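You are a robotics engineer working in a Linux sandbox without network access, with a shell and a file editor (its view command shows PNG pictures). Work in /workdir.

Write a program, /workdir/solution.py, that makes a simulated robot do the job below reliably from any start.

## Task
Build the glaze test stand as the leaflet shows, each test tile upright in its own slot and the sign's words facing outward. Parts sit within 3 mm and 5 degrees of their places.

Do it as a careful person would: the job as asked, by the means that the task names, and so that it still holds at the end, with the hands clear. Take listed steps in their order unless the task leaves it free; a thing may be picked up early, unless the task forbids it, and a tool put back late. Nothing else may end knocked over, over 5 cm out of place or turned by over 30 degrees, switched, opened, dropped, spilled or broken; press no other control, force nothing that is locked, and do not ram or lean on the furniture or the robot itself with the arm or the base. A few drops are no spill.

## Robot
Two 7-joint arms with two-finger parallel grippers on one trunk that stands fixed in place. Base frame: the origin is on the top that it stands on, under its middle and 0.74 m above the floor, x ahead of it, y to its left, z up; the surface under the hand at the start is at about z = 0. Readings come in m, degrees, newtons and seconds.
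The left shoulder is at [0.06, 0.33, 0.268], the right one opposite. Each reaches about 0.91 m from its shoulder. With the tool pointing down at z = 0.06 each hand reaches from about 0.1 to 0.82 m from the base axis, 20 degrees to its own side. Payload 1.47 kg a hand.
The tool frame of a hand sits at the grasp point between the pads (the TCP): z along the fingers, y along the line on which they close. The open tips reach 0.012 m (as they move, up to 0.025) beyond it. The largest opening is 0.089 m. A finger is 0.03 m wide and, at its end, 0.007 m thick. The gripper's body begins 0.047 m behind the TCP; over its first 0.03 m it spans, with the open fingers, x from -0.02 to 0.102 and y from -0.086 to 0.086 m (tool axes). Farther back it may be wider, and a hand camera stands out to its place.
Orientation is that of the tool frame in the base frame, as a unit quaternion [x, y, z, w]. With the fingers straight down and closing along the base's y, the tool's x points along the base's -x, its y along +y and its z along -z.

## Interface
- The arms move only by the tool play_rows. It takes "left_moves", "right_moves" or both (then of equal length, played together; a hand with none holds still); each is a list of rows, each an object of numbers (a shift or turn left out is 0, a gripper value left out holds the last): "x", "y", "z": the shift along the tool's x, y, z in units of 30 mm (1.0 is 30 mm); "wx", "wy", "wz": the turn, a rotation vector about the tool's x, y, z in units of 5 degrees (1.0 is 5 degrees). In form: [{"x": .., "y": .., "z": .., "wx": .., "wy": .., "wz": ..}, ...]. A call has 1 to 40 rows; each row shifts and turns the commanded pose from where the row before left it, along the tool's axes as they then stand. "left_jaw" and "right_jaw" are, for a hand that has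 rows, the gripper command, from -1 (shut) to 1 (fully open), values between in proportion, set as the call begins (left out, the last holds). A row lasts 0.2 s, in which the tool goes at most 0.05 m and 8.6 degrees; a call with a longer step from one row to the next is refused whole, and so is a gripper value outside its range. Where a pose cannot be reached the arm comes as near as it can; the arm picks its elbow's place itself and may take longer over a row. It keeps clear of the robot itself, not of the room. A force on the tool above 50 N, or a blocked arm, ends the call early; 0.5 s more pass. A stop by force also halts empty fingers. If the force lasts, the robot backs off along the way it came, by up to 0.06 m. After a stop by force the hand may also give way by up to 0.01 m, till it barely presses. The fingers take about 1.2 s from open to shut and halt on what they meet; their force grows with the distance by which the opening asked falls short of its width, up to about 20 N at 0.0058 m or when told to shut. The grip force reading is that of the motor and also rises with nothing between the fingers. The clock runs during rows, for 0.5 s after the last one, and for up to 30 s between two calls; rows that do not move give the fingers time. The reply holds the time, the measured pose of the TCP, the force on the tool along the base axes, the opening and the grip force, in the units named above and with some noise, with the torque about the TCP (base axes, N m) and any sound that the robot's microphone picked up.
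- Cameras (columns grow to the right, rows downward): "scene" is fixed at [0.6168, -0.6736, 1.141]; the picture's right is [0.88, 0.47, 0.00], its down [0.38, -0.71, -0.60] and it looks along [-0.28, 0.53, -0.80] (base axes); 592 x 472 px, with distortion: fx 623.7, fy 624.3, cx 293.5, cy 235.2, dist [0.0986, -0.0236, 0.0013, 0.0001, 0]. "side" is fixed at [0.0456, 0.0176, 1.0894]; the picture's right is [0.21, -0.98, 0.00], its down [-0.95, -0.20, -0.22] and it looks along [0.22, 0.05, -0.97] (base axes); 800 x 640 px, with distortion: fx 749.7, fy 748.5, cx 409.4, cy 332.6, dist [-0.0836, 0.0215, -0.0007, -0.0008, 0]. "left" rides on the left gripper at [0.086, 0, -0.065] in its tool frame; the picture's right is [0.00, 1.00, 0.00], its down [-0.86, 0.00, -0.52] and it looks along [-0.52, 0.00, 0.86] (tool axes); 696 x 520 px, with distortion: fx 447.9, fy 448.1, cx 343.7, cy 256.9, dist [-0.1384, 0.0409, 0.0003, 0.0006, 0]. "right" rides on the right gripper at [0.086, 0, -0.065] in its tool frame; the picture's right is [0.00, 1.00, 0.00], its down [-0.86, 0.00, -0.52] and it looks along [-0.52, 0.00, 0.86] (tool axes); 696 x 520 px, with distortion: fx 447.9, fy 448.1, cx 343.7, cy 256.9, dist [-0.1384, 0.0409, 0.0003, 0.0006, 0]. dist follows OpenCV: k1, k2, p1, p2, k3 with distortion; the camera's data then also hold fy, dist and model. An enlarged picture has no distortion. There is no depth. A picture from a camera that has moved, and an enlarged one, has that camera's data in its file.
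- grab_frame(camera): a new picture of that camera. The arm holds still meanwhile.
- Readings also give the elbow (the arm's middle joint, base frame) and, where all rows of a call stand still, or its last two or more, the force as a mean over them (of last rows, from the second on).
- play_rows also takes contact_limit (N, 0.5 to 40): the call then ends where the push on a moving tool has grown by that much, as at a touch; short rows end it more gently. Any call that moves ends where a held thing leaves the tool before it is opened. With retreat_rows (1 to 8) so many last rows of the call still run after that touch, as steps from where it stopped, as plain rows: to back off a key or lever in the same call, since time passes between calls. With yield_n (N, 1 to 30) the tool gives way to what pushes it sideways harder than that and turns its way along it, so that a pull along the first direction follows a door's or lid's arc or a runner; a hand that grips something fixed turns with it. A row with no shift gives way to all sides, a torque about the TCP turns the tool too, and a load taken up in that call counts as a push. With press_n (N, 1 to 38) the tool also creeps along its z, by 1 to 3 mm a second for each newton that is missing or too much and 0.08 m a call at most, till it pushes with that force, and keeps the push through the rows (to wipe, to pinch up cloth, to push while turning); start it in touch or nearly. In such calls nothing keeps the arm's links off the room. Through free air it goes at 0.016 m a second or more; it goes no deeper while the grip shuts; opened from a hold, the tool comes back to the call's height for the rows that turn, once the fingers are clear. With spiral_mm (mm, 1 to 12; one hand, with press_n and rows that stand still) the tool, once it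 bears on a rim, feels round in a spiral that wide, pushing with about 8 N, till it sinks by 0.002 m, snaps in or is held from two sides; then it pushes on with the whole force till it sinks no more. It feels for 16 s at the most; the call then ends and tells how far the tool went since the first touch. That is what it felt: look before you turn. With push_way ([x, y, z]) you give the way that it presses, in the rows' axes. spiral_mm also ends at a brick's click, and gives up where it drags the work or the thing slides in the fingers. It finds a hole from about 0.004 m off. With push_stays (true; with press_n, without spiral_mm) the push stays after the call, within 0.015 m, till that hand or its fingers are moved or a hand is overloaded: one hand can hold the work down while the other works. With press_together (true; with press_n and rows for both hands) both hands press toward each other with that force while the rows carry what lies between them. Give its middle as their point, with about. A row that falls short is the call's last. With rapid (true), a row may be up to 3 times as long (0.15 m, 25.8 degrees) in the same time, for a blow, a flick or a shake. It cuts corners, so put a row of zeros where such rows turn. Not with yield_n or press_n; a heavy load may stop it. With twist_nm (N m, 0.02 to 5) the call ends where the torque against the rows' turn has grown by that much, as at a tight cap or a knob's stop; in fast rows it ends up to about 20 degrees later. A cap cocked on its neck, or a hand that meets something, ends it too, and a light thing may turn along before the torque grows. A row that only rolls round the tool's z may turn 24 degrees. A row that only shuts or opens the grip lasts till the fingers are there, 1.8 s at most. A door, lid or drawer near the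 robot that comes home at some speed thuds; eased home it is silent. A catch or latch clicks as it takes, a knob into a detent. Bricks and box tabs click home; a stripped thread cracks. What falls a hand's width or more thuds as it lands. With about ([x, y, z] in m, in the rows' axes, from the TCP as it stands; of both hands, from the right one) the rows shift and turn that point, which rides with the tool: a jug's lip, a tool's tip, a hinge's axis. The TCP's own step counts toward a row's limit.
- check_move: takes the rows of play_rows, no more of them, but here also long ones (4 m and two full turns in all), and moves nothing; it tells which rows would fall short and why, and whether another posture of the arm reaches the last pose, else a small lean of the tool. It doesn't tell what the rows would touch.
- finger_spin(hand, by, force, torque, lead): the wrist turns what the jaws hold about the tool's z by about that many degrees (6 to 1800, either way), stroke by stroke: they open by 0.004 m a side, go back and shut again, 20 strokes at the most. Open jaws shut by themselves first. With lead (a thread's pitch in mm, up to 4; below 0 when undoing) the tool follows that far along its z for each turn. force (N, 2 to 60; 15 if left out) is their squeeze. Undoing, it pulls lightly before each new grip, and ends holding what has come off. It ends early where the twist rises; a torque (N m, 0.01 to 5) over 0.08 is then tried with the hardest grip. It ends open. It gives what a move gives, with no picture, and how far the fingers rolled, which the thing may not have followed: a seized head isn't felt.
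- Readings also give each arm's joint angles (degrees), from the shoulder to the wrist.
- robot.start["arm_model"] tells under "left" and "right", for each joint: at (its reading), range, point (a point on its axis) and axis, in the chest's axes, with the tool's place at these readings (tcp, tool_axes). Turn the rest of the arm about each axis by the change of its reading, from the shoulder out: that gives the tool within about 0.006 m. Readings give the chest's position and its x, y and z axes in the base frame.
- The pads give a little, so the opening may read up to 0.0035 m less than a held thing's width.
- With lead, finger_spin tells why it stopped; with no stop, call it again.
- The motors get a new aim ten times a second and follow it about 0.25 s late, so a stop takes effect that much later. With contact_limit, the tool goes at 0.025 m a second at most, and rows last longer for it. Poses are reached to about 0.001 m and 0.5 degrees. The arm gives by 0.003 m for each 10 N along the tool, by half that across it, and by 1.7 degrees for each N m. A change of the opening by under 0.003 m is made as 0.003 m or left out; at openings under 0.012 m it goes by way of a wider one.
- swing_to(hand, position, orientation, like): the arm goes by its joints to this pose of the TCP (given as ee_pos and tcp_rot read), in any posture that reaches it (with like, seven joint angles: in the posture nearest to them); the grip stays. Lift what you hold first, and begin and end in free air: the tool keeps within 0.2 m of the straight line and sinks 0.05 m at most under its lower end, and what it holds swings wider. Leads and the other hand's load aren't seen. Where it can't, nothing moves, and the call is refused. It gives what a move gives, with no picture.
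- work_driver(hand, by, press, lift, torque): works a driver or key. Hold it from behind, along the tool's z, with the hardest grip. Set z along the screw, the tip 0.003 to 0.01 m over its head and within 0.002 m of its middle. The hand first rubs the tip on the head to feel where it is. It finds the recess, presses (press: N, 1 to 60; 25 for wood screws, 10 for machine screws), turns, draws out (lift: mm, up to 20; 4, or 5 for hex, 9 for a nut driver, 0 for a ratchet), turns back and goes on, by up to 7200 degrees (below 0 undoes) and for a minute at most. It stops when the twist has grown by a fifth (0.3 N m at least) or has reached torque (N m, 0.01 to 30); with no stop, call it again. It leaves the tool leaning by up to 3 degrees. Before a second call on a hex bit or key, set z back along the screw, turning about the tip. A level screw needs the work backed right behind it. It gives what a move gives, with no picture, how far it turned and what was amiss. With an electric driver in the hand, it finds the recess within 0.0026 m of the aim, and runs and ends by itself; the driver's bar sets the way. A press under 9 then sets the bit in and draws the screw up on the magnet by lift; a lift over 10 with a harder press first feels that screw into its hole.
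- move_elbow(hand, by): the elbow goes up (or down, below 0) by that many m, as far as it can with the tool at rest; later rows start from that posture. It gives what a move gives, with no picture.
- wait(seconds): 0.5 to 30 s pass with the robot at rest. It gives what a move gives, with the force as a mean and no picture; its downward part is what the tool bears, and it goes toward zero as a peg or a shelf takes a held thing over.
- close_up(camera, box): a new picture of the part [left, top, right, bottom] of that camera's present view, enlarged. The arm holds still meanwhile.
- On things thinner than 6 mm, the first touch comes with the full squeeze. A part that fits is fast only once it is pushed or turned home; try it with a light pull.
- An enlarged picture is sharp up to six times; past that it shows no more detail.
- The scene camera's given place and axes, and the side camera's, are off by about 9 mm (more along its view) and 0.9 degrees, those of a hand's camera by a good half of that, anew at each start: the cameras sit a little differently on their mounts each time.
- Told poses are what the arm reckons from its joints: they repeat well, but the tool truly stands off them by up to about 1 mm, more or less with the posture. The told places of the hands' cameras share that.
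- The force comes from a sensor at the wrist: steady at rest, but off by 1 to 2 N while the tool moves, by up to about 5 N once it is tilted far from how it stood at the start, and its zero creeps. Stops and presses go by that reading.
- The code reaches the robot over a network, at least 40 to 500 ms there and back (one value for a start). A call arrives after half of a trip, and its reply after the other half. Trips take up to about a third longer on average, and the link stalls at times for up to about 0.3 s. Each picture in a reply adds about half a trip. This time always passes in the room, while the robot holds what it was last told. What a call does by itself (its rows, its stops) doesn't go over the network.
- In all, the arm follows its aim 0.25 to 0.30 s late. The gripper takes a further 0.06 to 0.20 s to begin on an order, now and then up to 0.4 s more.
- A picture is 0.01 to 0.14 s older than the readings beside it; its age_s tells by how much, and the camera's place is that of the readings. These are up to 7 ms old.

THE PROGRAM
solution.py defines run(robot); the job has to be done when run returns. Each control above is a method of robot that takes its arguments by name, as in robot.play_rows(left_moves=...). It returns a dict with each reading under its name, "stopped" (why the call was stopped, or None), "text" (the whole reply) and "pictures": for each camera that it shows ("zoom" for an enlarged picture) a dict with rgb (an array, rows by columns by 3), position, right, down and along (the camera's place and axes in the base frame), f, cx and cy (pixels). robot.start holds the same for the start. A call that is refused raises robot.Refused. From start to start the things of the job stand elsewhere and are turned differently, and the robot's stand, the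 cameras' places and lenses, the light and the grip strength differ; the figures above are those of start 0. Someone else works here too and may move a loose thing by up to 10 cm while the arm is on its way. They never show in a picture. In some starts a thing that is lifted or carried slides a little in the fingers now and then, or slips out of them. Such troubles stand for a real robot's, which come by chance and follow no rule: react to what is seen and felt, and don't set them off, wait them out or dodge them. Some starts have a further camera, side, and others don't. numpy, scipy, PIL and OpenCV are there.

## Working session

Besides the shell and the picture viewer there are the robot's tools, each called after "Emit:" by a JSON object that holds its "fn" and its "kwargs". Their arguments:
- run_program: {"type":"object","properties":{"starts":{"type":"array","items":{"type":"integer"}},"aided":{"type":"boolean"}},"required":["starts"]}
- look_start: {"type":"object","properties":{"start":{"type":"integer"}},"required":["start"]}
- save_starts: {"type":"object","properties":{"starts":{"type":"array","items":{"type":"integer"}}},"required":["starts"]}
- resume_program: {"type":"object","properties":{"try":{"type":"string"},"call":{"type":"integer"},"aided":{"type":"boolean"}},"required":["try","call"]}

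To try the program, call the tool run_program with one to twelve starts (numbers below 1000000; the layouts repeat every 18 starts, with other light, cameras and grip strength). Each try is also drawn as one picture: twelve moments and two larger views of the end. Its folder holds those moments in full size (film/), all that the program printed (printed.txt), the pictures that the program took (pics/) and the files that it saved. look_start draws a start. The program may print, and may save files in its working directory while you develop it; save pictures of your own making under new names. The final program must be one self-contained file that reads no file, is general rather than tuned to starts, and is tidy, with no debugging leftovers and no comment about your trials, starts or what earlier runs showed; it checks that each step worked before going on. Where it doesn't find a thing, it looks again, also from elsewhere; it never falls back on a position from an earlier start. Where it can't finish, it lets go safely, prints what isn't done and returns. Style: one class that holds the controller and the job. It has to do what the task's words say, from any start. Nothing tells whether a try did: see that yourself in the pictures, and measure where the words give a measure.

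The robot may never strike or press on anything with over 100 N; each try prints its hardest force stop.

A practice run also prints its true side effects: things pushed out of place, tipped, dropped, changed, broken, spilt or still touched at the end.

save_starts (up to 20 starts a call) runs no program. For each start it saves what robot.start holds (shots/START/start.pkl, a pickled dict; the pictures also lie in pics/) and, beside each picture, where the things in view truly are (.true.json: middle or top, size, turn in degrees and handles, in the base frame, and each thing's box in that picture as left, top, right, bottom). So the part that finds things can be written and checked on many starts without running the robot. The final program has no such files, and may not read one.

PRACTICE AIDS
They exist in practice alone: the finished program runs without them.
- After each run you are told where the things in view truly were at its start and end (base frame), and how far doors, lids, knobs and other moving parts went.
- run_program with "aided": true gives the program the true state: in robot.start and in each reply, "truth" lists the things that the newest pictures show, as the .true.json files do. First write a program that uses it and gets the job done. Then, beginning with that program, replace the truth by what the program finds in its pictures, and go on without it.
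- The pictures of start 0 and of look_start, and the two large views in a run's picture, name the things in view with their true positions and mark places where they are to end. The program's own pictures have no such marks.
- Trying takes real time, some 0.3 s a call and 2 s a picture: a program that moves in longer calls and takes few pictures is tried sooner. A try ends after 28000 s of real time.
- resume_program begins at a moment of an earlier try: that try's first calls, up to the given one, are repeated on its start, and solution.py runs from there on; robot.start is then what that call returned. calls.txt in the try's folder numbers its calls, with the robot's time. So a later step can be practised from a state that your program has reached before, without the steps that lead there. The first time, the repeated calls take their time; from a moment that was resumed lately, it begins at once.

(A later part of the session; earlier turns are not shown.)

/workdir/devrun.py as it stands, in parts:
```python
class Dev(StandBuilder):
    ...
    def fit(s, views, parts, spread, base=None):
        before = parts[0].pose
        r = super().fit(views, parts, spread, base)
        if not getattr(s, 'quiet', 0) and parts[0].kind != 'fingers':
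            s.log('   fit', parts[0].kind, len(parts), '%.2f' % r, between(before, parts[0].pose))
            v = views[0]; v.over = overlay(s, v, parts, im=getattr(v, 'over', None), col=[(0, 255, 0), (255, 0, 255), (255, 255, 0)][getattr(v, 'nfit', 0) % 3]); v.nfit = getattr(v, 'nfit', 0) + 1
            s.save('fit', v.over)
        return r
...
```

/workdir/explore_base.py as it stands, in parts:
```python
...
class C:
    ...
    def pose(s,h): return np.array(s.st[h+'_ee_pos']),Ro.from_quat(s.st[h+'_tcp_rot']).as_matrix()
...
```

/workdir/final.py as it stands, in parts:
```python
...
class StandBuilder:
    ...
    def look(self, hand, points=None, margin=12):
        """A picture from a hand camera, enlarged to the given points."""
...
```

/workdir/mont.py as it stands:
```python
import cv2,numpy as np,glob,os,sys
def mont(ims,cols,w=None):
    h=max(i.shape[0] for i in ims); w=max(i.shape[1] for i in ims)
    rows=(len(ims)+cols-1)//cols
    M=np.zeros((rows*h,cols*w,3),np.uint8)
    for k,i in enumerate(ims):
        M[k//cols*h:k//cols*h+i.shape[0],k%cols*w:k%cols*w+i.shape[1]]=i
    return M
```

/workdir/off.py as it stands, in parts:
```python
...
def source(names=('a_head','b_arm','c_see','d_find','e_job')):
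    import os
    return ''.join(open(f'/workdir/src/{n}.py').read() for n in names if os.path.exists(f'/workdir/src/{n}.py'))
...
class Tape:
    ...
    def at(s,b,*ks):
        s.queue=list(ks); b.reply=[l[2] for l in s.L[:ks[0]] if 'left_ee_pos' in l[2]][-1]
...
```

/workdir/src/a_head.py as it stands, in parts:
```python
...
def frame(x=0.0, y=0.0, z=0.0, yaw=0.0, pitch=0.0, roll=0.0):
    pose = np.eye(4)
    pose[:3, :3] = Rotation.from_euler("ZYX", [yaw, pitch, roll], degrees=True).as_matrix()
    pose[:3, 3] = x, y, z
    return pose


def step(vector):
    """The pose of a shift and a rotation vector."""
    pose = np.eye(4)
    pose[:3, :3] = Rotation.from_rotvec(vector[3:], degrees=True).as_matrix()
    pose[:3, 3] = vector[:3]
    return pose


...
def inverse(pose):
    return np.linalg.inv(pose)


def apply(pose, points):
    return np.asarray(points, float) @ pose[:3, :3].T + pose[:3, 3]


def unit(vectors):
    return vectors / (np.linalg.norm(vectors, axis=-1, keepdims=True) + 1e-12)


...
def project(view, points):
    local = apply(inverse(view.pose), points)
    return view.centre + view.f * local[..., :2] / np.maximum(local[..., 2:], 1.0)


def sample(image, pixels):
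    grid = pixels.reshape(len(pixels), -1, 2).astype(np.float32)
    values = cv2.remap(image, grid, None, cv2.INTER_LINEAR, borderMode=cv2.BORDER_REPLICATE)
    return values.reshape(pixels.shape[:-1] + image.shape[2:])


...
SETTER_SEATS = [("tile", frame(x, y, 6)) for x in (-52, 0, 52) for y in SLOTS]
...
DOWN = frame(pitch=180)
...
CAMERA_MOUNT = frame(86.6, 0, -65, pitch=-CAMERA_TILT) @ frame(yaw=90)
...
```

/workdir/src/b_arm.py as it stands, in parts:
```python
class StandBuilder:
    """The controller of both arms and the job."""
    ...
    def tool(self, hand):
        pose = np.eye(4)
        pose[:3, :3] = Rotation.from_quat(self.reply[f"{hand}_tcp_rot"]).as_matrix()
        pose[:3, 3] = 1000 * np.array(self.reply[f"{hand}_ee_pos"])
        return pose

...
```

```bash
cd /workdir && cat src/d_find.py src/e_job.py
```

```text
    # Finding things

    def add(self, kind, name, on=None, seat=None):
        pose = np.eye(4) if on is None else on.pose @ seat
        part = Record(kind=kind, name=name, pose=pose, on=on, known=False, hand=None, grip=None)
        self.parts.append(part)
        return part

    def with_load(self, part):
        """A part and all that stands on it."""
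        return [part] + [top for p in self.parts if p.on is part for top in self.with_load(p)]

    def relocate(self, parts, pose):
        change = pose @ inverse(parts[0].pose)
        for part in parts:
            part.pose = change @ part.pose

    def likely_places(self, view, kind, count):
        """Where on the table the edges of a flat part's top match the picture best."""
        top, cell, half = SHAPES[kind].top, 2.0, 230
        eye, along = view.pose[:3, 3], view.pose[:3, 2]
        middle = eye + along * (top[0, 2] - eye[2]) / along[2]
        extent = (np.abs(top[:, :2]).max(0) / cell).astype(int) + 2
        kernels = np.zeros((2, *(2 * extent[::-1] + 1)), np.float32)
        for edge in top:
            a, b = (tuple(int(v) for v in np.round(end / cell + extent)) for end in (edge[:2], edge[3:5]))
            cv2.line(kernels[int(a[1] == b[1])], a, b, 1.0)
        kernels /= kernels.sum((1, 2), keepdims=True) + kernels.sum() / 2
        lens = np.array([[view.f, 0, view.centre[0]], [0, view.f, view.centre[1]], [0, 0, 1]])
        cells = np.array([[cell, 0, -cell * half], [0, cell, -cell * half], [0, 0, 0], [0, 0, 1]])
        found = []
        for yaw in range(0, 180, 3):
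            plane = frame(*middle, yaw)
            flat = cv2.warpPerspective(view.image, lens @ (inverse(view.pose) @ plane)[:3] @ cells,
                                       (2 * half, 2 * half), flags=cv2.INTER_LINEAR | cv2.WARP_INVERSE_MAP,
                                       borderMode=cv2.BORDER_REPLICATE)
            floor = (0.4 * (cv2.blur(flat, (3, 3)).mean(2) + 40)) ** 2
            slopes = [(cv2.Sobel(flat, -1, 1 - k, k) ** 2).sum(2) for k in (0, 1)]
            marks = [slopes[k] / (slopes[k] + 4 * slopes[1 - k] + floor) for k in (0, 1)]
            match = sum(cv2.filter2D(mark, -1, kernel) for mark, kernel in zip(marks, kernels))
            for _ in range(3):
                _, score, _, (i, j) = cv2.minMaxLoc(match)
                found.append((score, plane @ frame((i - half) * cell, (j - half) * cell, -middle[2])))
                cv2.circle(match, (i, j), 6, 0.0, -1)
        places = []
        for _, pose in sorted(found, key=lambda item: -item[0]):
            offsets = [between(pose, other) for other in places]
            if all(np.linalg.norm(o[:2]) > 10 or abs((o[5] + 90) % 180 - 90) > 7 for o in offsets):
                places.append(pose)
                if len(places) == count:
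                    break
        return places

    def find(self, view, part, places):
        """Tries a part and its load at these places on the table and keeps the best match."""
        group, before = self.with_load(part), part.pose
        for member in group:
            member.known = False
        others = self.bodies([p for p in self.parts if p.known and p.hand is None])
        best = 0.0, before
        for place, turn in itertools.product(places, (0,) if part.kind in ("rail", "setter") else (0, 180)):
            self.relocate(group, place @ frame(yaw=turn))
            if gap(self.bodies([part]), others) < -5:
                continue
            share = self.fit([view], group, (3, 3, 0, 0, 0, 2))
            share *= self.in_sight(view, apply(part.pose, SHAPES[part.kind].top[:, :3]), [part]).mean() ** 0.5
            if share > best[0]:
                best = share, part.pose
        found = best[0] > 0.5
        self.relocate(group, best[1] if found else before)
        for member in group:
            member.known = found
        return found

    def find_leaflet(self, views):
        """The leaflet is an obstacle: a sheet that is brighter than all around its outline."""
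        model = SHAPES["leaflet"]
        inward = 7 * np.cross(unit(np.array([-265.0, 0, 135])), model.ways)
        inward *= np.sign(((model.points.mean(0) - model.points) * inward).sum(1))[:, None]
        pairs = np.stack([model.points + inward, model.points - inward])[:, ::2]
        guesses = self.random.uniform((380, -450, -35), (700, 450, 35), (20000, 3))
        for spread in (1.0, 0.5, 0.25, 0.0):
            turn = np.exp(1j * np.radians(guesses[:, 2, None, None]))
            flat = (pairs[..., 0] + 1j * pairs[..., 1]) * turn + (guesses[:, :2] @ (1, 1j))[:, None, None]
            points = np.stack([flat.real, flat.imag, np.broadcast_to(pairs[..., 2], flat.shape)], -1)
            scores = 0
            for view in views:
                light, pixels = view.image.min(2), project(view, points)
                inside = ((pixels > 0) & (pixels < light.shape[::-1])).all((1, 3))
                values = sample(light, pixels) / np.median(light)
                scores += (inside * np.clip(values[:, 0] - np.maximum(values[:, 1], 1), -0.3, 0.3)).sum(1)
            best = guesses[np.argsort(-scores)[:60]]
            guesses = best.repeat(60, 0) + spread * self.random.normal(0, (8, 15, 2), (3600, 3))
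        self.leaflet.pose = frame(*best[0, :2], 0, best[0, 2])
        self.leaflet.known = scores.max() > 3

    def survey(self, wanted):
        """Looks over the table from one place after another until all these are found."""
        for hand, x, y in LOOKOUTS:
            missing = [part for part in wanted if not part.known]
            if not missing:
                break
            goal = self.viewpoint(hand, (x, y, 0), 520, 180, 15)
            if self.posture(hand, goal) is not None and self.travel(hand, goal, WIDEST):
                view = self.look(hand)
                places = {kind: self.likely_places(view, kind, 12 if kind == "rail" else 4)
                          for kind in {part.kind for part in missing}}
                for part in missing:
                    self.find(view, part, places[part.kind])
        return all(part.known for part in wanted)

    def read_glazes(self):
        """Names the tiles by their colours against the setter's."""
        tiles = [part for part in self.parts if part.kind == "tile"]
        faces = [(x, y, z) for x in (-4, 4) for y in range(-12, 13, 4) for z in range(36, 53, 4)]
        board = [(x, y, 15) for x in (-64, -26, 26, 64) for y in range(-80, 81, 10)]
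        colours = [[] for _ in tiles]
        for hand, turn in itertools.product(("right", "left"), (0, 180, 40, -40)):
            goal = self.viewpoint(hand, self.setter.pose[:3, 3], 330, heading(self.setter.pose) + turn, 0)
            if self.posture(hand, goal) is None or self.clearance(goal, WIDEST) < 20:
                continue
            if not self.travel(hand, goal, WIDEST):
                continue
            view = self.look(hand, self.outline_of(self.setter, *tiles))
            if self.fit([view], self.with_load(self.setter), (4, 4, 0, 0, 0, 2)) < 0.45:
                self.setter.known = False
                self.survey([self.setter])
                continue
            ground = self.colour(view, self.setter, board)
            for tile, seen in zip(tiles, colours):
                colour = self.colour(view, tile, faces)
                if colour is not None and ground is not None:
                    seen.append(colour - ground)
            if all(colours):
                colours = np.array([np.mean(seen, 0) for seen in colours])
                misses = colours[:, None] - np.array(list(GLAZES.values()))
                costs = ((misses - 0.6 * misses.mean(2, keepdims=True)) ** 2).sum(2)
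                for tile, colour, k in zip(tiles, colours, linear_sum_assignment(costs)[1]):
                    tile.name, tile.glaze = f"{list(GLAZES)[k]} tile", colour
                return True
        return False

    # Moving among the parts

    def held(self, hand):
        return next((part for part in self.parts if part.hand == hand), None)

    def obstacles(self, ignore=()):
        parts = [p for p in self.parts if p.known and p.hand is None and not any(p is q for q in ignore)]
        return np.concatenate([self.bodies(parts), self.fixtures])

    def clearance(self, tool, opening, load=None, obstacles=None):
        moving = solids(tool, gripper_boxes(opening))
        if load is not None:
            moving = np.concatenate([moving, solids(tool @ load.grip, SHAPES[load.kind].boxes)])
        return gap(moving, self.obstacles() if obstacles is None else obstacles)

    def travel(self, hand, goal, opening=None):
        """Goes up, across at the lowest clear height, and down to the goal."""
        other = HANDS[hand == "left"]
        if goal is not RESTS[hand] and np.abs(between(self.aim[other], RESTS[other])).max() > 5:
            self.travel(other, RESTS[other])
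        start, load, obstacles = self.aim[hand], self.held(hand), self.obstacles()
        width = max(self.opening(hand), opening or 0)
        for height in np.arange(min(start[2, 3], goal[2, 3]), 450, 15):
            a, b = (raised(pose, max(0, height - pose[2, 3])) for pose in (start, goal))
            if all(self.clearance(pose, width, load, obstacles) >= 18
                   for pose in [a] + self.path(hand, a, b, 20)):
                break
        if a[2, 3] > start[2, 3] + 1 and not self.move(hand, a):
            return False
        return self.move(hand, b, goal, opening=opening)

    # Picking and placing

    def grasps(self, part):
        """Ways to hold a part, best first: the tool's pose in the part's frame, and the width."""
        width, tip, options = {
            "side": (10, 38, [(12, 0, 180, 0), (12, 0, 0, 0)]),
            "rail": (28, 3, [(0, y, yaw, pitch) for pitch in (0, 20, -20) for y in (0, -20, 20, -45, 45)
                             for yaw in (90, -90)]),
            "tile": (34, 35, [(0, 0, 0, 0), (0, 0, 180, 0)]),
            "sign": (6, 24, [(0, -29, 90, 0), (0, 29, -90, 0), (0, 29, 90, 0), (0, -29, -90, 0)]),
        }[part.kind]
        return [(frame(x, y, tip + 0.26 * abs(pitch), yaw, pitch) @ frame(z=fingertip(width)) @ DOWN, width)
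                for x, y, yaw, pitch in options]

    def plan(self, part, holder, seat):
        """The hand, grasp and way round with the most room at both ends."""
        obstacles, best = self.obstacles([part]), None
        hands = ("right", "left") if part.kind == "tile" else ("left", "right")
        turns = (0, 180) if part.kind in ("rail", "tile") else (0,)
        for hand, (rank, (grasp, width)), turn in itertools.product(hands, enumerate(self.grasps(part)), turns):
            pick, place = part.pose @ grasp, holder.pose @ seat @ frame(yaw=turn) @ grasp
            liked = {"side": 180, "tile": 0}.get(part.kind, 90 if hand == "left" else -90)
            wrong_way = abs((heading(place) - heading(self.plinth.pose) - liked + 180) % 360 - 180) > 90
            cost = 0.03 * rank + 0.7 * wrong_way + 0.5 * (hand != hands[0])
            if best is not None and 3 - cost <= best.merit:
                continue
            if any(self.posture(hand, raised(pose, up)) is None for pose in (pick, place) for up in (0, 110)):
                continue
            room = {slack: min(slack, *(self.clearance(raised(pick, up), width + 2 * slack, None, obstacles)
                                        for up in (0, 25, 50, 80))) for slack in (5, 3.5, 2.5)}
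            slack = max(room, key=room.get)
            least = min(room[slack], 3, *(self.clearance(raised(place, up), width + 5, None, obstacles)
                                          for up in (0, 25, 50)))
            if least > 0.5 and (best is None or least - cost > best.merit):
                best = Record(hand=hand, grasp=grasp, width=width, slack=slack, room=least,
                              seat=seat @ frame(yaw=turn), merit=least - cost)
        return best

    def confirm(self, hand, part, whole):
        """Looks whether the part is still where it was, and refines its place."""
        root = part.on or part
        view = self.look(hand, self.outline_of(root, part) if whole else self.outline_of(part), 25)
        spread = (3, 3, 0, 0, 0, 1.5) if whole else (1, 1, 0, 0, 0, 0.5)
        root.known = self.fit([view], self.with_load(root), spread) > 0.5
        return root.known and self.fit([view], [part], (1, 1, 0, 0, 0, 1)) > 0.45

    def pick(self, part, plan):
        hand, opening = plan.hand, plan.width + 2 * plan.slack
        over = {"side": 58, "rail": 25, "tile": 30, "sign": 22}[part.kind]
        if not (self.travel(hand, raised(part.pose @ plan.grasp, 105), WIDEST)
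                and self.confirm(hand, part, True)
                and self.move(hand, raised(part.pose @ plan.grasp, over), pace=10, opening=opening)
                and self.confirm(hand, part, False)):
            return False
        goal = part.pose @ plan.grasp
        if not self.move(hand, raised(goal, over - 4), goal, pace=4, contact_limit=4):
            self.move(hand, raised(self.aim[hand], 80), pace=15)
            return False
        self.set_jaw(hand, 0)
        if abs(self.opening(hand) + 0.5 - plan.width) > 2.5:
            self.set_jaw(hand, opening)
            self.move(hand, raised(self.aim[hand], 80), pace=15)
            return False
        miss = between(goal, self.tool(hand))
        part.hand, part.on = hand, None
        part.grip = inverse(plan.grasp @ step(miss * (1, 0, 1, 0, 1, 0)))
        return self.move(hand, raised(self.aim[hand], 25), pace=5)

    def measure(self, part, holder, seat, wide):
        """Looks at the held part and at its place in one picture."""
        hand = part.hand
        near = {"side": box(0, 0, 130, 70, 0, 86), "rail": box(0, 0, 120, 230, -30, 18),
                "tile": box(0, 0, 36, 100, 0, 30), "sign": box(0, 0, 50, 110, 0, 36)}[part.kind]
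        part.pose = self.tool(hand) @ part.grip
        view = self.look(hand, np.r_[apply(holder.pose @ seat, corners([near])), self.outline_of(part)])
        slide = 3.0 if wide else 1.0
        held = self.fit([view], [part], (slide, 0.3, slide, 0.2, slide, 0.3 if part.kind == "tile" else 0.1), view.tool)
        part.grip = inverse(view.tool) @ part.pose
        found = self.fit([view], self.with_load(holder) if part.kind == "rail" else [holder],
                         (1.5, 1.5, 0.7, 0.2, 0.2, 0.5))
        return view, held, found

    def place(self, part, holder, plan):
        hand, seat = plan.hand, plan.seat
        depth = 15 if part.kind == "rail" else 10.8
        allowed = 0.9 if part.kind == "rail" else 0.42
        foot = corners(SHAPES[part.kind].boxes)
        foot = foot[foot[:, 2] == 0]

        def above(height):
            return raised(holder.pose @ seat, height) @ inverse(part.grip)

        if not self.travel(hand, above(depth + 25)):
            return False
        self.measure(part, holder, seat, True)
        self.move(hand, above(depth + 2.5), pace=6)
        for attempt in range(12):
            view, held, found = self.measure(part, holder, seat, False)
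            offset = apply(inverse(holder.pose @ seat) @ part.pose, foot) - foot
            worst = np.abs(offset[:, :2]).max()
            self.note("align", part, holder, seat, view, held, found, worst)
            if worst < allowed + 0.04 * attempt:
                down = offset[:, 2].min() + 1.5
                self.move(hand, raised(self.aim[hand], -down), pace=1.0, contact_limit=3)
                left = (inverse(holder.pose @ seat) @ self.tool(hand) @ part.grip)[2, 3]
                self.note("push", round(left, 2))
                if left < 2:
                    break
                view, held, found = self.measure(part, holder, seat, False)
                self.note("stuck", part, holder, seat, view, held, found, worst)
                self.move(hand, above(depth + 2.5), pace=3)
            else:
                detour = frame(*self.random.uniform(-3, 3, 2), 0, self.random.uniform(-3, 3))
                self.move(hand, above(depth + 6) @ detour, above(depth + 2.5), pace=3)
        else:
            return False
        self.set_jaw(hand, plan.width + 7)
        part.hand, part.on, part.pose = None, holder, holder.pose @ seat
        self.move(hand, raised(self.aim[hand], 65), pace=10)
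        return True

    def note(self, *args):
        pass

    # The job

    def prepare(self):
        for hand in HANDS:
            self.move(hand, raised(self.aim[hand], 400 - self.aim[hand][2, 3]), opening=WIDEST)
        for hand in HANDS:
            self.swing(hand, RESTS[hand])
        views = []
        for hand, y in (("right", -230), ("left", 230)):
            for x, tilt in ((540, 45), (480, 40), (600, 50)):
                goal = self.viewpoint(hand, (x, y, 0), 520, 180, tilt)
                view = self.swing(hand, goal) and self.move(hand, goal) and self.calibrate(hand)
                if view:
                    view.pose = view.tool @ self.mount[hand]
                    views.append(view)
                    break
            else:
                raise RuntimeError(f"the {hand} camera could not be calibrated")
            self.swing(hand, RESTS[hand])
        self.leaflet = self.add("leaflet", "leaflet")
        self.find_leaflet(views)
        self.note("leaflet", views)
        self.plinth = self.add("plinth", "plinth")
        self.block = self.add("block", "parts block")
        self.setter = self.add("setter", "tile setter")
        for holder, seats in ((self.block, BLOCK_SEATS), (self.setter, SETTER_SEATS)):
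            for kind, seat in seats:
                self.add(kind, kind, holder, seat)
        rails = [self.add("rail", "rail") for _ in RAIL_SEATS]
        if not self.survey([self.plinth, self.block, self.setter, *rails]):
            raise RuntimeError("not all parts were found")
        self.level_camera("left")
        self.level_camera("right")
        if not self.read_glazes():
            raise RuntimeError("the tiles' colours could not be read")

    def transfer(self, part, holder, seat):
        for _ in range(3):
            root = part.on or part
            if not root.known:
                self.survey([root])
            plan = self.plan(part, holder, seat)
            self.note("plan", part, plan)
            if plan is not None and self.pick(part, plan):
                if self.place(part, holder, plan):
                    return
                break
        raise RuntimeError(f"the {part.name} is not in its place")

    def build(self):
        self.prepare()
        sides, rails = ([part for part in self.parts if part.kind == kind] for kind in ("side", "rail"))
        named = {part.name: part for part in self.parts}
        for side, seat in zip(sides, SIDE_SEATS):
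            self.transfer(side, self.plinth, seat)
        for rail, seat in zip(rails, RAIL_SEATS):
            self.transfer(rail, self.plinth, seat)
        for rail, row in list(zip(rails, ROWS))[::-1]:
            turn = 0 if (inverse(self.plinth.pose) @ rail.pose)[0, 0] > 0 else 180
            for glaze, seat in zip(row, TILE_SEATS):
                self.transfer(named[f"{glaze} tile"], rail, frame(yaw=turn) @ seat)
        self.transfer(named["sign"], self.plinth, SIGN_SEAT)
        self.travel("left", RESTS["left"])


def run(robot):
    try:
        StandBuilder(robot).build()
    except RuntimeError as trouble:
        print("Not done:", trouble)
```

```bash
cd /workdir && cat devtools.py devrec.py devrun.py off.py show.py t_tile.py t_tile2.py; ls runs; cat runs/010_start0/log.txt | cut -c1-220 | tail -70
```

```text
def overlay(b,view,parts,scale=1,gamma=.6,im=None,col=(0,255,0)):
    if im is None:
        im=(255*(view.image[...,::-1].clip(0,255)/255)**gamma).astype('u1')
        im=cv2.resize(im,None,fx=scale,fy=scale,interpolation=cv2.INTER_CUBIC)
    P,_=b.visible_edges(view,parts,900)
    for q in (project(view,P)+.5)*scale-.5:
        cv2.circle(im,(int(q[0]*16),int(q[1]*16)),10,col,-1,cv2.LINE_AA,4)
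    return im

import pickle as _pickle, time as _time, traceback as _tb
np.set_printoptions(suppress=True, precision=2, linewidth=200)
class Recorder:
    def __init__(s, robot):
        s.r = robot; s.start = robot.start; s.Refused = robot.Refused; s.f = open('rec.pkl', 'wb'); s.n = 0
        s.dump('start', {}, robot.start)
    def dump(s, name, kw, rep):
        rep = dict(rep)
        if 'pictures' in rep:
            rep['pictures'] = {k: {**p, 'rgb': cv2.imencode('.png', p['rgb'])[1]} for k, p in rep['pictures'].items() if k not in ('scene', 'side')}
        _pickle.dump((name, kw, rep), s.f); s.f.flush()
    def __getattr__(s, name):
        def call(**kw):
            s.n += 1
            try: rep = getattr(s.r, name)(**kw)
            except s.Refused as e:
                s.dump(name, kw, {'refused': str(e)}); print('REFUSED', name, str(e)[:200]); raise
            s.dump(name, kw, rep); return rep
        return call

class Dev(StandBuilder):
    def __init__(s, robot):
        s.lf = open('log.txt', 'w'); s.k = 0
        super().__init__(robot)
    def log(s, *a):
        print(f'[{s.robot.n} {s.reply["time_s"]:.0f}s]', *a, file=s.lf, flush=True)
    def save(s, tag, im):
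        cv2.imwrite(f'o{s.robot.n:03d}_{tag}.jpg', im)
    def fit(s, views, parts, spread, base=None):
        before = parts[0].pose
        r = super().fit(views, parts, spread, base)
        if not getattr(s, 'quiet', 0) and parts[0].kind != 'fingers':
            s.log('   fit', parts[0].kind, len(parts), '%.2f' % r, between(before, parts[0].pose))
            v = views[0]; v.over = overlay(s, v, parts, im=getattr(v, 'over', None), col=[(0, 255, 0), (255, 0, 255), (255, 255, 0)][getattr(v, 'nfit', 0) % 3]); v.nfit = getattr(v, 'nfit', 0) + 1
            s.save('fit', v.over)
        return r
    def find(s, view, part, places):
        s.quiet = 1; r = super().find(view, part, places); s.quiet = 0
        s.log('find', part.name, r, part.pose[:3, 3], '%.1f' % heading(part.pose)); return r
    def level_camera(s, hand):
        m = s.mount[hand]; super().level_camera(hand)
        s.log('mount', hand, between(CAMERA_MOUNT, m), between(CAMERA_MOUNT, s.mount[hand]), s.plinth.pose[:3, 3])
    def read_glazes(s):
        r = super().read_glazes()
        for p in s.parts:
            if p.kind == 'tile': s.log('glaze', p.name, getattr(p, 'glaze', None), p.pose[:2, 3])
        return r
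    def play(s, hand, poses, opening=None, **o):
        r = super().play(hand, poses, opening, **o)
        if not r: s.log('  STOP', hand, (s.reply['stopped'] or '')[:60], between(poses[-1], s.tool(hand)), s.reply[hand + '_force'], [l for l in s.reply['text'].split('\n') if 'reach' in l])
        return r
    def set_jaw(s, hand, opening):
        super().set_jaw(hand, opening); s.log('  jaw', opening, '%.1f' % s.opening(hand), s.reply[hand + '_force'], s.joints(hand))
    def note(s, what, *a):
        if what in ('align', 'stuck'):
            part, holder, seat, view, held, found, worst = a
            s.log(' ', what, part.name, between(holder.pose @ seat, part.pose), 'worst %.2f' % worst, 'aim-told', between(view.tool, s.aim[part.hand]))
        elif what == 'plan':
            p = a[1]; s.log('PLAN', a[0].name, p and (p.hand, p.grasp[:3, 3], round(heading(a[0].pose @ p.grasp)), p.slack, round(p.room, 1), round(p.merit, 2)))
        elif what == 'leaflet':
            s.log('leaflet', s.leaflet.known, apply(s.leaflet.pose, (96.5, 0, 0)), heading(s.leaflet.pose))
        else: s.log(' ', what, *a)

def run(robot):
    b = Dev(Recorder(robot))
    try: b.build(); print('finished')
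    except RuntimeError as e: print('Not done:', e)
import pickle,time,glob,json,sys,numpy as np,cv2
from mont import mont
np.set_printoptions(suppress=True,precision=2,linewidth=200)
def source(names=('a_head','b_arm','c_see','d_find','e_job')):
    import os
    return ''.join(open(f'/workdir/src/{n}.py').read() for n in names if os.path.exists(f'/workdir/src/{n}.py'))
def load(d):
    out=[]
    with open(d+'/rec.pkl','rb') as f:
        while True:
            try: out.append(pickle.load(f))
            except EOFError: break
    return out
def decode(rep):
    rep=dict(rep)
    if 'pictures' in rep: rep['pictures']={k:{**p,'rgb':cv2.imdecode(p['rgb'],1)} for k,p in rep['pictures'].items()}
    return rep
class Tape:
    class Refused(Exception): pass
    def __init__(s,d): s.L=load(d); s.start=decode(s.L[0][2]); s.pics=[k for k,l in enumerate(s.L) if l[0]=='close_up']; s.queue=[]
    def close_up(s,camera,box): return decode(s.L[s.queue.pop(0)][2])
    def at(s,b,*ks):
        s.queue=list(ks); b.reply=[l[2] for l in s.L[:ks[0]] if 'left_ee_pos' in l[2]][-1]
def truth(start):
    T={}
    for f in glob.glob(f'/workdir/shots/{start%18}/pics/*.true.json'):
        for t in json.load(open(f))['things']: T[(t['name'],tuple(t['centre']))]=t
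    return list(T.values())
import sys,cv2,glob
from mont import mont
d=sys.argv[1]; sc=float(sys.argv[2]); cols=int(sys.argv[3]); ims=[]
from off import *
L=None
def raw(k):
    global L
    L=L or load('runs/'+d); return decode(L[k][2])['pictures']['zoom']['rgb'][...,::-1].copy()
for k in sys.argv[4:]:
    f=glob.glob(f"runs/{d}/o{int(k):03d}_*.jpg")[0] if k.isdigit() else f"runs/{d}/{k}"
    im=cv2.resize(raw(int(k[1:])) if k[0]=='r' and k[1:].isdigit() else cv2.imread(f),None,fx=sc,fy=sc,interpolation=cv2.INTER_AREA); cv2.putText(im,k,(4,16),0,.55,(0,0,255),2); ims.append(im)
cv2.imwrite('v/a.png',mont(ims,cols))
from off import *
exec(source()); exec(open('devtools.py').read())
def mk(zf,r,H=55,w=17,th=4):
    e = rim(0, 0, 8, 34, 0) + uprights(8, 34, 0, zf) + rim(0, 0, 8, 34, zf)
    x,y=th-r,w-r
    for i, j in itertools.product((-1, 1), repeat=2):
        e.append(line((x * i, y * j, zf+2), (x * i, y * j, H-2), r, (i, j, 0)))
    for i in (-1, 1):
        for z,s in((H-r,1),(zf+r,-1)):
            e.append(line((x * i, -15, z), (x * i, 15, z), r, (i, 0, s)))
            e.append(line((-2.5, y * i, z), (2.5, y * i, z), r, (0, i, s)))
    return shape([box(0, 0, 8, 34, 0, zf),box(0,0,8,34,zf+r,H)], e, 1.0)
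t=Tape('runs/010_start0'); b=StandBuilder(t)
b.mount['right']=CAMERA_MOUNT@step(np.array([-1.85,3.5,.97,.1,-.21,-.49]))
gb=gripper_boxes
def V(k):
    t.at(b,k); return b.look('right')
held=[V(k) for k in(144,148,156,177,181,191)]
grip=inverse(frame(0,0,59.36)@DOWN)
S=[]
for k,seat in((136,7),(138,7),(169,5),(171,5),(202,0),(204,0)):
    v=V(k); se=Record(kind='setter',pose=frame(385.1,-230,0,25),known=True,hand=None)
    b.parts=[se]+[Record(kind='tile',pose=se.pose@s,known=True,hand=None) for i,(_,s) in enumerate(SETTER_SEATS)]
    s=b.fit([v],[se],(1,1,.0,0,0,.3)); S.append((v,se.pose@SETTER_SEATS[seat][1])); print(k,'%.2f'%s,se.pose[:3,3])
b.parts=[]
for zf in(15,15.5,16,16.5):
  for r in(1,1.2,1.5):
    SHAPES['tile']=mk(zf,r); o=[];d=[];o2=[];d2=[]
    for v in held:
        p=Record(kind='tile',pose=v.tool@grip); o.append(b.fit([v],[p],(1,.3,1,.2,1,.3),v.tool)); d.append(between(v.tool@grip,p.pose))
    for v,P in S:
        p=Record(kind='tile',pose=P); o2.append(b.fit([v],[p],(1,1,1,0,0,.5))); d2.append(between(P,p.pose))
    print(zf,r,'%.3f'%np.mean(o),np.mean(d,0)[[0,2,4]],np.std(d,0)[[0,2,4]],'| %.3f'%np.mean(o2),np.array(d2)[:,2])
from off import *
exec(source()); exec(open('devtools.py').read())
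def mk(zf,r,H=55,w=17,th=4):
    e = rim(0, 0, 8, 34, 0) + uprights(8, 34, 0, zf) + rim(0, 0, 8, 34, zf)
    x,y=th-r,w-r
    for i, j in itertools.product((-1, 1), repeat=2):
        e.append(line((x * i, y * j, zf+2), (x * i, y * j, H-2), r, (i, j, 0)))
    for i in (-1, 1):
        for z,s in((H-r,1),(zf+r,-1)):
            e.append(line((x * i, -15, z), (x * i, 15, z), r, (i, 0, s)))
            e.append(line((-2.5, y * i, z), (2.5, y * i, z), r, (0, i, s)))
    return shape([box(0, 0, 8, 34, 0, zf),box(0,0,8,34,zf+r,H)], e, 1.0)
t=Tape('runs/010_start0'); b=StandBuilder(t)
b.mount['right']=CAMERA_MOUNT@step(np.array([-1.85,3.5,.97,.1,-.21,-.49]))
gb=gripper_boxes
def V(k):
    t.at(b,k); return b.look('right')
held=[V(k) for k in(144,148,156,177,181,191)]
grip=inverse(frame(0,0,59.36)@DOWN)
S=[]
for k,seat in((136,7),(138,7),(169,5),(171,5),(202,0),(204,0)):
    v=V(k); se=Record(kind='setter',pose=frame(385.1,-230,0,25),known=True,hand=None)
    b.parts=[se]+[Record(kind='tile',pose=se.pose@s,known=True,hand=None) for i,(_,s) in enumerate(SETTER_SEATS)]
    s=b.fit([v],[se],(1,1,.0,0,0,.3)); S.append((v,se.pose@SETTER_SEATS[seat][1])); print(k,'%.2f'%s,se.pose[:3,3])
b.parts=[]

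def ev(x,show=False):
    SHAPES['tile']=mk(*x); o=[];d=[];o2=[];d2=[];ims=[]
    for v in held[1::2]:
        p=Record(kind='tile',pose=v.tool@grip); b.random=np.random.default_rng(0); o.append(b.fit([v],[p],(1,.3,1,.2,.7,.3),v.tool)); d.append(between(v.tool@grip,p.pose))
        if show: ims.append(overlay(b,v,[p]))
    for v,P in S[1::2]+S[:1]:
        p=Record(kind='tile',pose=P); b.random=np.random.default_rng(0); o2.append(b.fit([v],[p],(.5,.5,.15,0,0,.5))); d2.append(between(P,p.pose))
        if show: ims.append(overlay(b,v,[p]))
    if show: print(np.array(o),np.array(o2)); print(np.array(d)); print(np.array(d2)); cv2.imwrite('v/a.png',mont([ims[k] for k in(0,4,5)],3))
    return np.mean(o+o2)
x=np.array([15.5,1.5,55,17,4.]); best=ev(x)
for st in(.4,.2,.1):
    for rep in range(2):
        for i in range(5):
            for s_ in(1,-1):
                while True:
                    y=x.copy(); y[i]+=s_*st; e=ev(y)
                    if e>best+1e-3: best,x=e,y
                    else: break
    print(st,x,best)
ev(x,True)
002_start0
003_start0
004_start0
005_start0
006_start0
006_start1
006_start18
007_start0
008_start21
008_start22
008_start26
008_start28
008_start34
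008_start35
009_start0
010_start0
[156 288s]    fit rail 1 0.80 [ 0.05 -0.06 -0.13  0.05  0.04  0.06]
[156 288s]   align purple tile [-1.33  0.09 14.81  0.05  2.58  0.01] worst 1.34 aim-told [0.06 0.45 0.2  0.   0.11 0.06]
[158 290s]    fit tile 1 0.83 [ 0.98 -0.09 -1.27 -0.18 -3.18 -0.13]
[158 290s]    fit rail 1 0.83 [ 0.08 -0.03  0.05 -0.07  0.08 -0.05]
[158 290s]   align purple tile [ 0.78  0.96 11.51 -0.21 -3.12 -0.18] worst 0.97 aim-told [ 0.04  0.96 -0.41 -0.04 -0.02 -0.07]
[160 293s]    fit tile 1 0.79 [-0.98  0.02  1.27  0.06  3.17  0.23]
[160 293s]    fit rail 1 0.81 [-0.16  0.06  0.06  0.05 -0.07  0.03]
[160 293s]   align purple tile [-1.3   0.89 14.63  0.19  3.27  0.07] worst 1.33 aim-told [-0.24  0.79  0.09 -0.09  0.1  -0.12]
[162 295s]    fit tile 1 0.82 [ 1.01 -0.01 -1.28 -0.08 -3.24 -0.22]
[162 295s]    fit rail 1 0.82 [ 0.01  0.34 -0.25 -0.12  0.1  -0.06]
[162 295s]   align purple tile [ 1.4   0.91 12.51 -0.2  -3.16 -0.07] worst 1.43 aim-told [-0.4   0.55 -0.01 -0.01 -0.01  0.04]
[164 297s]    fit tile 1 0.73 [-0.16 -0.01  0.28  0.07  0.79  0.18]
[164 297s]    fit rail 1 0.81 [ 0.06 -0.07  0.32  0.05 -0.12  0.03]
[164 297s]   align purple tile [-0.1   0.18 13.29  0.14  0.69  0.23] worst 0.19 aim-told [-0.27  0.38 -0.06 -0.02 -0.    0.04]
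[165 301s]   push -1.35
[166 302s]   jaw 41 41.1 [0.0, -0.3, -0.6] [  22.4   12.6   33.7  116.2  -13.3   51.7 -116.6]
[167 305s] PLAN pink tile ('right', array([ 0.  ,  0.  , 59.36]), -155, 5, 3, np.float64(2.97))
[169 310s]    fit setter 9 0.67 [-0.01 -0.48  0.    0.    0.   -0.18]
[169 310s]    fit tile 1 0.65 [-0.08  0.06  0.    0.    0.   -0.18]
[171 313s]    fit setter 9 0.66 [0.03 0.15 0.   0.   0.   0.04]
[171 313s]    fit tile 1 0.48 [ 0.02  0.    0.    0.    0.   -0.02]
[173 318s]   jaw 0 34.0 [0.3, -0.8, -0.5] [-12.4  -4.2  20.4 152.5   3.   31.5 -19.7]
[177 326s]    fit tile 1 0.62 [ 1.03 -0.04 -1.64  0.   -2.09 -0.05]
[177 326s]    fit rail 1 0.86 [ 0.18 -0.59  0.14  0.06  0.25 -0.19]
[179 328s]    fit tile 1 0.71 [ 0.05 -0.01  0.12 -0.05  0.13 -0.06]
[179 328s]    fit rail 1 0.87 [ 0.2  -0.34  0.12 -0.14 -0.2  -0.06]
[179 328s]   align pink tile [ 0.67  0.34 13.56 -0.31 -0.33 -0.08] worst 0.70 aim-told [-0.33  0.66  0.15  0.07 -0.17 -0.09]
[181 330s]    fit tile 1 0.69 [ 0.    0.    0.03 -0.02  0.06  0.05]
[181 330s]    fit rail 1 0.85 [-0.19  0.29  0.49  0.13 -0.17  0.06]
[181 330s]   align pink tile [-0.32  0.45 13.49  0.18 -0.18 -0.12] worst 0.46 aim-told [-0.13  0.25  0.5  -0.06 -0.02 -0.07]
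[183 332s]    fit tile 1 0.69 [ 0.03  0.02 -0.01  0.04 -0.09  0.02]
[183 332s]    fit rail 1 0.85 [ 0.06  0.03 -0.09  0.06  0.02  0.04]
[183 332s]   align pink tile [-0.39  1.03 13.42  0.06  0.15  0.17] worst 1.04 aim-told [-0.11  0.96  0.07  0.01  0.12  0.1 ]
[185 334s]    fit tile 1 0.70 [-0.03 -0.    0.01 -0.01  0.07 -0.03]
[185 334s]    fit rail 1 0.86 [-0.04 -0.01  0.    0.03 -0.02 -0.  ]
[185 334s]   align pink tile [-0.37  1.01 13.16  0.12  0.17 -0.13] worst 1.02 aim-told [-0.16  0.85 -0.03 -0.1   0.07 -0.1 ]
[187 336s]    fit tile 1 0.70 [ 0.02  0.01 -0.08  0.03 -0.19  0.01]
[187 336s]    fit rail 1 0.85 [-0.23  0.06  0.22  0.09 -0.03  0.08]
[187 336s]   align pink tile [-0.47  0.75 13.54  0.37 -0.25 -0.16] worst 0.76 aim-told [-0.11  0.5   0.41 -0.2  -0.01 -0.08]
[189 338s]    fit tile 1 0.69 [ 0.03 -0.01 -0.28  0.02 -0.46  0.05]
[189 338s]    fit rail 1 0.86 [ 0.42 -0.1   0.08  0.09  0.01  0.02]
[189 338s]   align pink tile [ 0.48  0.72 12.77  0.34 -0.46 -0.25] worst 0.74 aim-told [-0.14  0.65 -0.03 -0.19  0.01 -0.19]
[191 341s]    fit tile 1 0.82 [-0.94 -0.    1.12 -0.03  2.66  0.08]
[191 341s]    fit rail 1 0.86 [-0.31 -0.16 -0.14  0.11 -0.06  0.06]
[191 341s]   align pink tile [-1.22  0.19 14.76  0.09  2.72 -0.09] worst 1.26 aim-told [-0.28  0.57  0.09  0.    0.09 -0.09]
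[193 343s]    fit tile 1 0.74 [ 1.   -0.01 -0.4  -0.02 -1.66 -0.02]
[193 343s]    fit rail 1 0.87 [-0.23 -0.11  0.05  0.05  0.17  0.03]
[193 343s]   align pink tile [ 0.88  0.8  13.48 -0.03 -1.62 -0.08] worst 0.90 aim-told [-0.2   1.03  0.28  0.01 -0.1  -0.05]
[195 345s]    fit tile 1 0.75 [-0.03 -0.   -0.44 -0.01 -0.65 -0.05]
[195 345s]    fit rail 1 0.86 [ 0.26  0.42  0.13  0.01 -0.19 -0.01]
[195 345s]   align pink tile [ 0.28  1.28 12.27  0.07 -0.93 -0.26] worst 1.29 aim-told [-0.16  0.74 -0.35 -0.07 -0.07 -0.14]
[197 347s]    fit tile 1 0.70 [-0.06 -0.02  0.03 -0.03  0.13 -0.04]
[197 347s]    fit rail 1 0.87 [-0.34 -0.05 -0.05  0.16 -0.    0.1 ]
[197 347s]   align pink tile [-0.38  0.3  13.42  0.33  0.06  0.06] worst 0.40 aim-told [-0.32  0.38 -0.03 -0.14 -0.07  0.1 ]
[198 351s]   push -1.08
[199 353s]   jaw 41 41.1 [0.2, -0.5, -0.9] [  22.3    2.8   27.3  126.7   -4.8   48.4 -127.6]
[200 355s] PLAN black tile ('right', array([ 0.  ,  0.  , 59.36]), -155, 5, 3, np.float64(2.97))
[202 360s]    fit setter 8 0.68 [-0.14  0.35  0.    0.    0.   -0.15]
[202 360s]    fit tile 1 0.69 [-2.09 -0.18  0.    0.    0.    0.  ]
[204 363s]    fit setter 8 0.44 [-0.58 -0.41  0.    0.    0.    0.2 ]
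[206 366s] find tile setter True [ 384.57 -229.82   -0.  ] 25.3
[206 366s] PLAN black tile ('right', array([ 0.  ,  0.  , 59.36]), -155, 5, 3, np.float64(2.97))
[208 372s]    fit setter 8 0.71 [ 0.56 -0.52  0.    0.    0.   -0.41]
[208 372s]    fit tile 1 0.69 [ 0.15  0.01  0.    0.    0.   -0.14]
[210 375s]    fit setter 8 0.42 [1.5  0.07 0.   0.   0.   0.21]
[212 378s] find tile setter True [ 384.65 -229.81   -0.  ] 25.3
[212 378s] PLAN black tile ('right', array([ 0.  ,  0.  , 59.36]), -155, 5, 3, np.float64(2.97))
[214 384s]    fit setter 8 0.72 [ 0.19 -0.38  0.    0.    0.   -0.41]
[214 384s]    fit tile 1 0.70 [-0.05  0.01  0.    0.    0.    0.09]
[216 387s]    fit setter 8 0.42 [ 1.9  -0.12  0.    0.    0.    0.08]
```

View /workdir/start0/pics/000_scene.png

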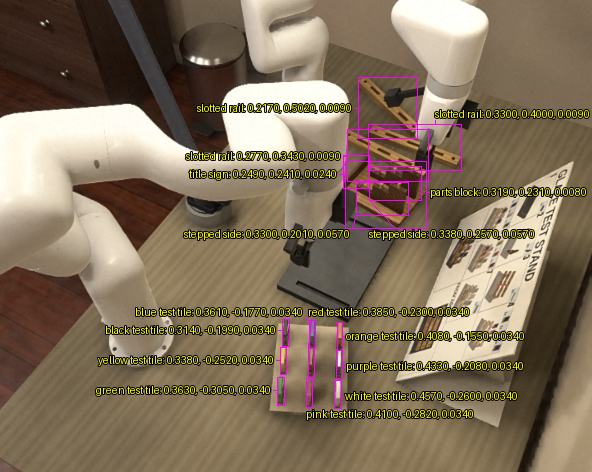

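```bash
cd /workdir && python3 show.py 010_start0 1 2 r156 r204 r138 r181
```

```text
(no output)
```

View /workdir/v/a.png

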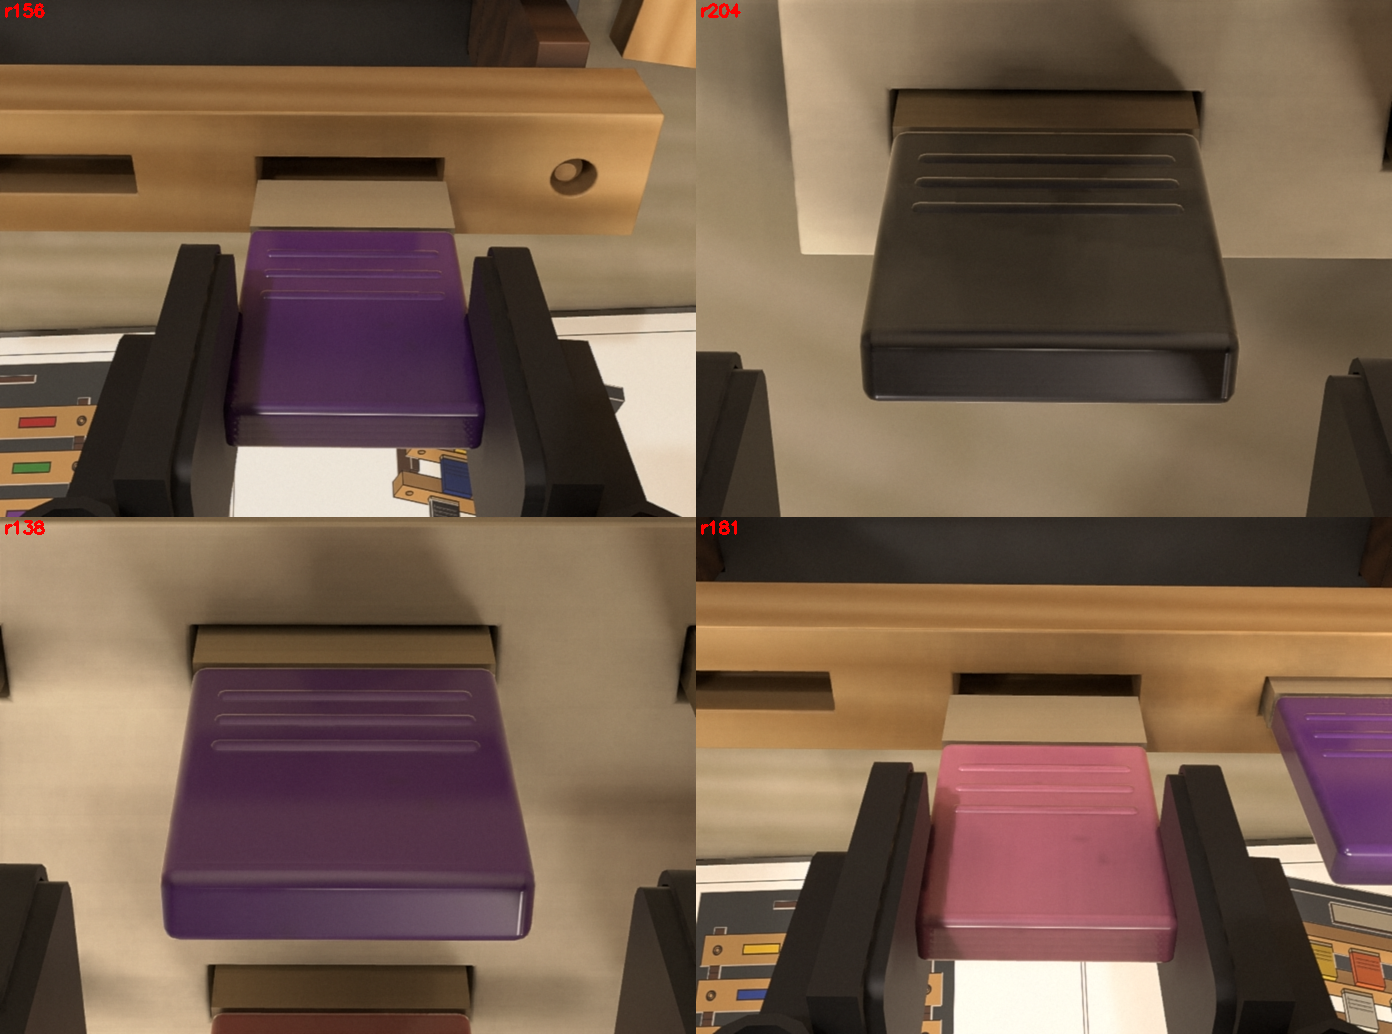

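```bash
cd /workdir && cat > t_tile3.py <<'E'
from off import *
exec(source()); exec(open('devtools.py').read())
t=Tape('runs/010_start0'); b=StandBuilder(t)
b.mount['right']=CAMERA_MOUNT@step(np.array([-1.85,3.5,.97,.1,-.21,-.49]))
def V(k):
    t.at(b,k); return b.look('right')
def prof(v,P,a,bb,way,R=2.5):
    # edges across a line a-b (part frame), offsets in mm along the image-plane normal
    pts=apply(P,np.linspace(a,bb,25)); eye=v.pose[:3,3]
    d=unit(pts[-1]-pts[0]); n=unit(np.cross(d,pts-eye)); n*=np.sign(n@(P[:3,:3]@np.array(way,float)))[:,None]
    o=np.arange(-R,R,.02)
    pr=sample(v.image,project(v,pts[:,None]+o[:,None]*n[:,None])).mean(0)
    pr=cv2.GaussianBlur(pr,(1,0),0,sigmaY=3)
    g=np.linalg.norm(np.gradient(pr,axis=0),axis=1)
    k=[i for i in range(3,len(o)-3) if g[i]>g[i-1] and g[i]>=g[i+1] and g[i]>.2*g.max()]
    return ' '.join('%.2f(%.0f)'%(o[i],g[i]*10) for i in k)
grip=inverse(frame(0,0,59.36)@DOWN)
def rep(v,P,setter):
    s=np.sign(apply(inverse(P),v.pose[:3,3])[0])
    if not setter: print('  bottom ',prof(v,P,(4*s,-14,0),(4*s,14,0),(s,0,0)))
    print('  foottop',prof(v,P,(4*s,-14,16),(4*s,14,16),(s,0,0)))
    print('  fartop ',prof(v,P,(-4*s,-14,55),(-4*s,14,55),(-s,0,0)))
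    for y in(-1,1):
        print('  footside',y,prof(v,P,(4*s,17*y,10 if setter else 1),(4*s,17*y,15),(0,y,0),1.5),'| body',prof(v,P,(3*s,17*y,19),(3*s,17*y,28),(0,y,0),1.5),'| top',prof(v,P,(-2,17*y,54),(2,17*y,54),(0,y,0),1.5))
for k in(144,156,177,191):
    v=V(k); print(k); rep(v,v.tool@grip,0)
for k,seat in((138,7),(171,5),(204,0)):
    v=V(k); se=Record(kind='setter',pose=frame(385.1,-230,0,25),known=True,hand=None)
    b.parts=[se]+[Record(kind='tile',pose=se.pose@s,known=True,hand=None) for i,(_,s) in enumerate(SETTER_SEATS)]
    s=b.fit([v],[se],(1,1,.0,0,0,.3)); print(k,'%.2f'%s,se.pose[:3,3]); P=se.pose@SETTER_SEATS[seat][1]; rep(v,P,1)
    s=np.sign(apply(inverse(P),v.pose[:3,3])[0])
    print('  slot',[prof(v,P,(s*4.2,18.2*y,9),(s*5,18.2*y,9),(0,y,0),1) for y in(-1,1)],prof(v,P,(s*5.15,-14,9),(s*5.15,14,9),(s,0,0),1))
E
python3 t_tile3.py
```

```text
144
  bottom  -0.82(22)
  foottop -0.46(29) 0.08(76)
  fartop  -0.88(124)
  footside -1 -0.08(22) | body -0.28(35) 1.16(19) | top -0.46(33)
  footside 1 0.14(10) | body -0.22(32) 1.38(8) | top -1.14(10) -0.32(33)
156
  bottom  -0.82(53) 0.00(14)
  foottop -0.44(24) 0.06(67)
  fartop  -0.90(108)
  footside -1 -0.08(23) | body -0.26(51) 1.20(24) | top -0.46(31)
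  footside 1 0.14(29) | body -0.12(42) | top -1.24(10) -0.34(33)
177
  bottom  -0.28(31)
  foottop 0.04(52) 0.64(55)
  fartop  -1.30(109)
  footside -1 0.10(15) | body -0.08(15) 1.32(17) | top -1.08(11) -0.44(35)
  footside 1 0.32(10) | body -0.54(7) 0.08(21) 1.38(7) | top -1.02(15) -0.62(11) -0.24(20)
191
  bottom  -0.24(61) 0.58(15)
  foottop 0.02(45) 0.64(57)
  fartop  -1.32(113)
  footside -1 0.12(23) | body -0.02(28) 1.30(23) | top -1.22(12) -0.42(39)
  footside 1 0.30(36) | body -0.46(8) 0.08(32) 1.38(8) | top -0.86(14) -0.24(19)
138 0.87 [ 385.25 -230.01    0.  ]
  foottop -0.84(23) -0.58(33) -0.10(45)
  fartop  -0.66(83) 1.58(77)
  footside -1 0.02(64) 0.68(32) | body -0.30(36) | top -1.40(77) -1.16(105) -0.16(111)
  footside 1 0.06(71) 0.88(29) | body -0.20(55) | top -0.14(97)
  slot ['-0.28(37) 0.12(33)', '-0.22(36)'] -0.62(18) -0.04(51)
171 0.98 [ 385.41 -230.16    0.  ]
  foottop -0.56(46) -0.04(34)
  fartop  -0.62(28) 1.84(74)
  footside -1 0.14(50) 0.84(37) | body -0.18(20) | top -1.32(46) -1.08(74) -0.04(81)
  footside 1 0.00(71) 0.80(34) | body -0.32(34) 0.12(8) | top -0.24(66) 0.00(18)
  slot ['-0.10(42)', '-0.32(33) 0.02(31)'] -0.68(17) 0.00(51)
204 0.88 [ 385.39 -230.16    0.  ]
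  foottop -0.80(34) -0.54(34) -0.08(22)
  fartop  -0.76(87)
  footside -1 -0.14(42) 0.68(32) | body -0.46(43) | top -1.44(17) -0.96(22) -0.40(71)
  footside 1 0.20(57) 0.98(41) | body -0.16(45) | top 0.00(94)
  slot ['-0.40(37) -0.08(33)', '-0.04(44)'] -0.66(13) -0.02(43)
```

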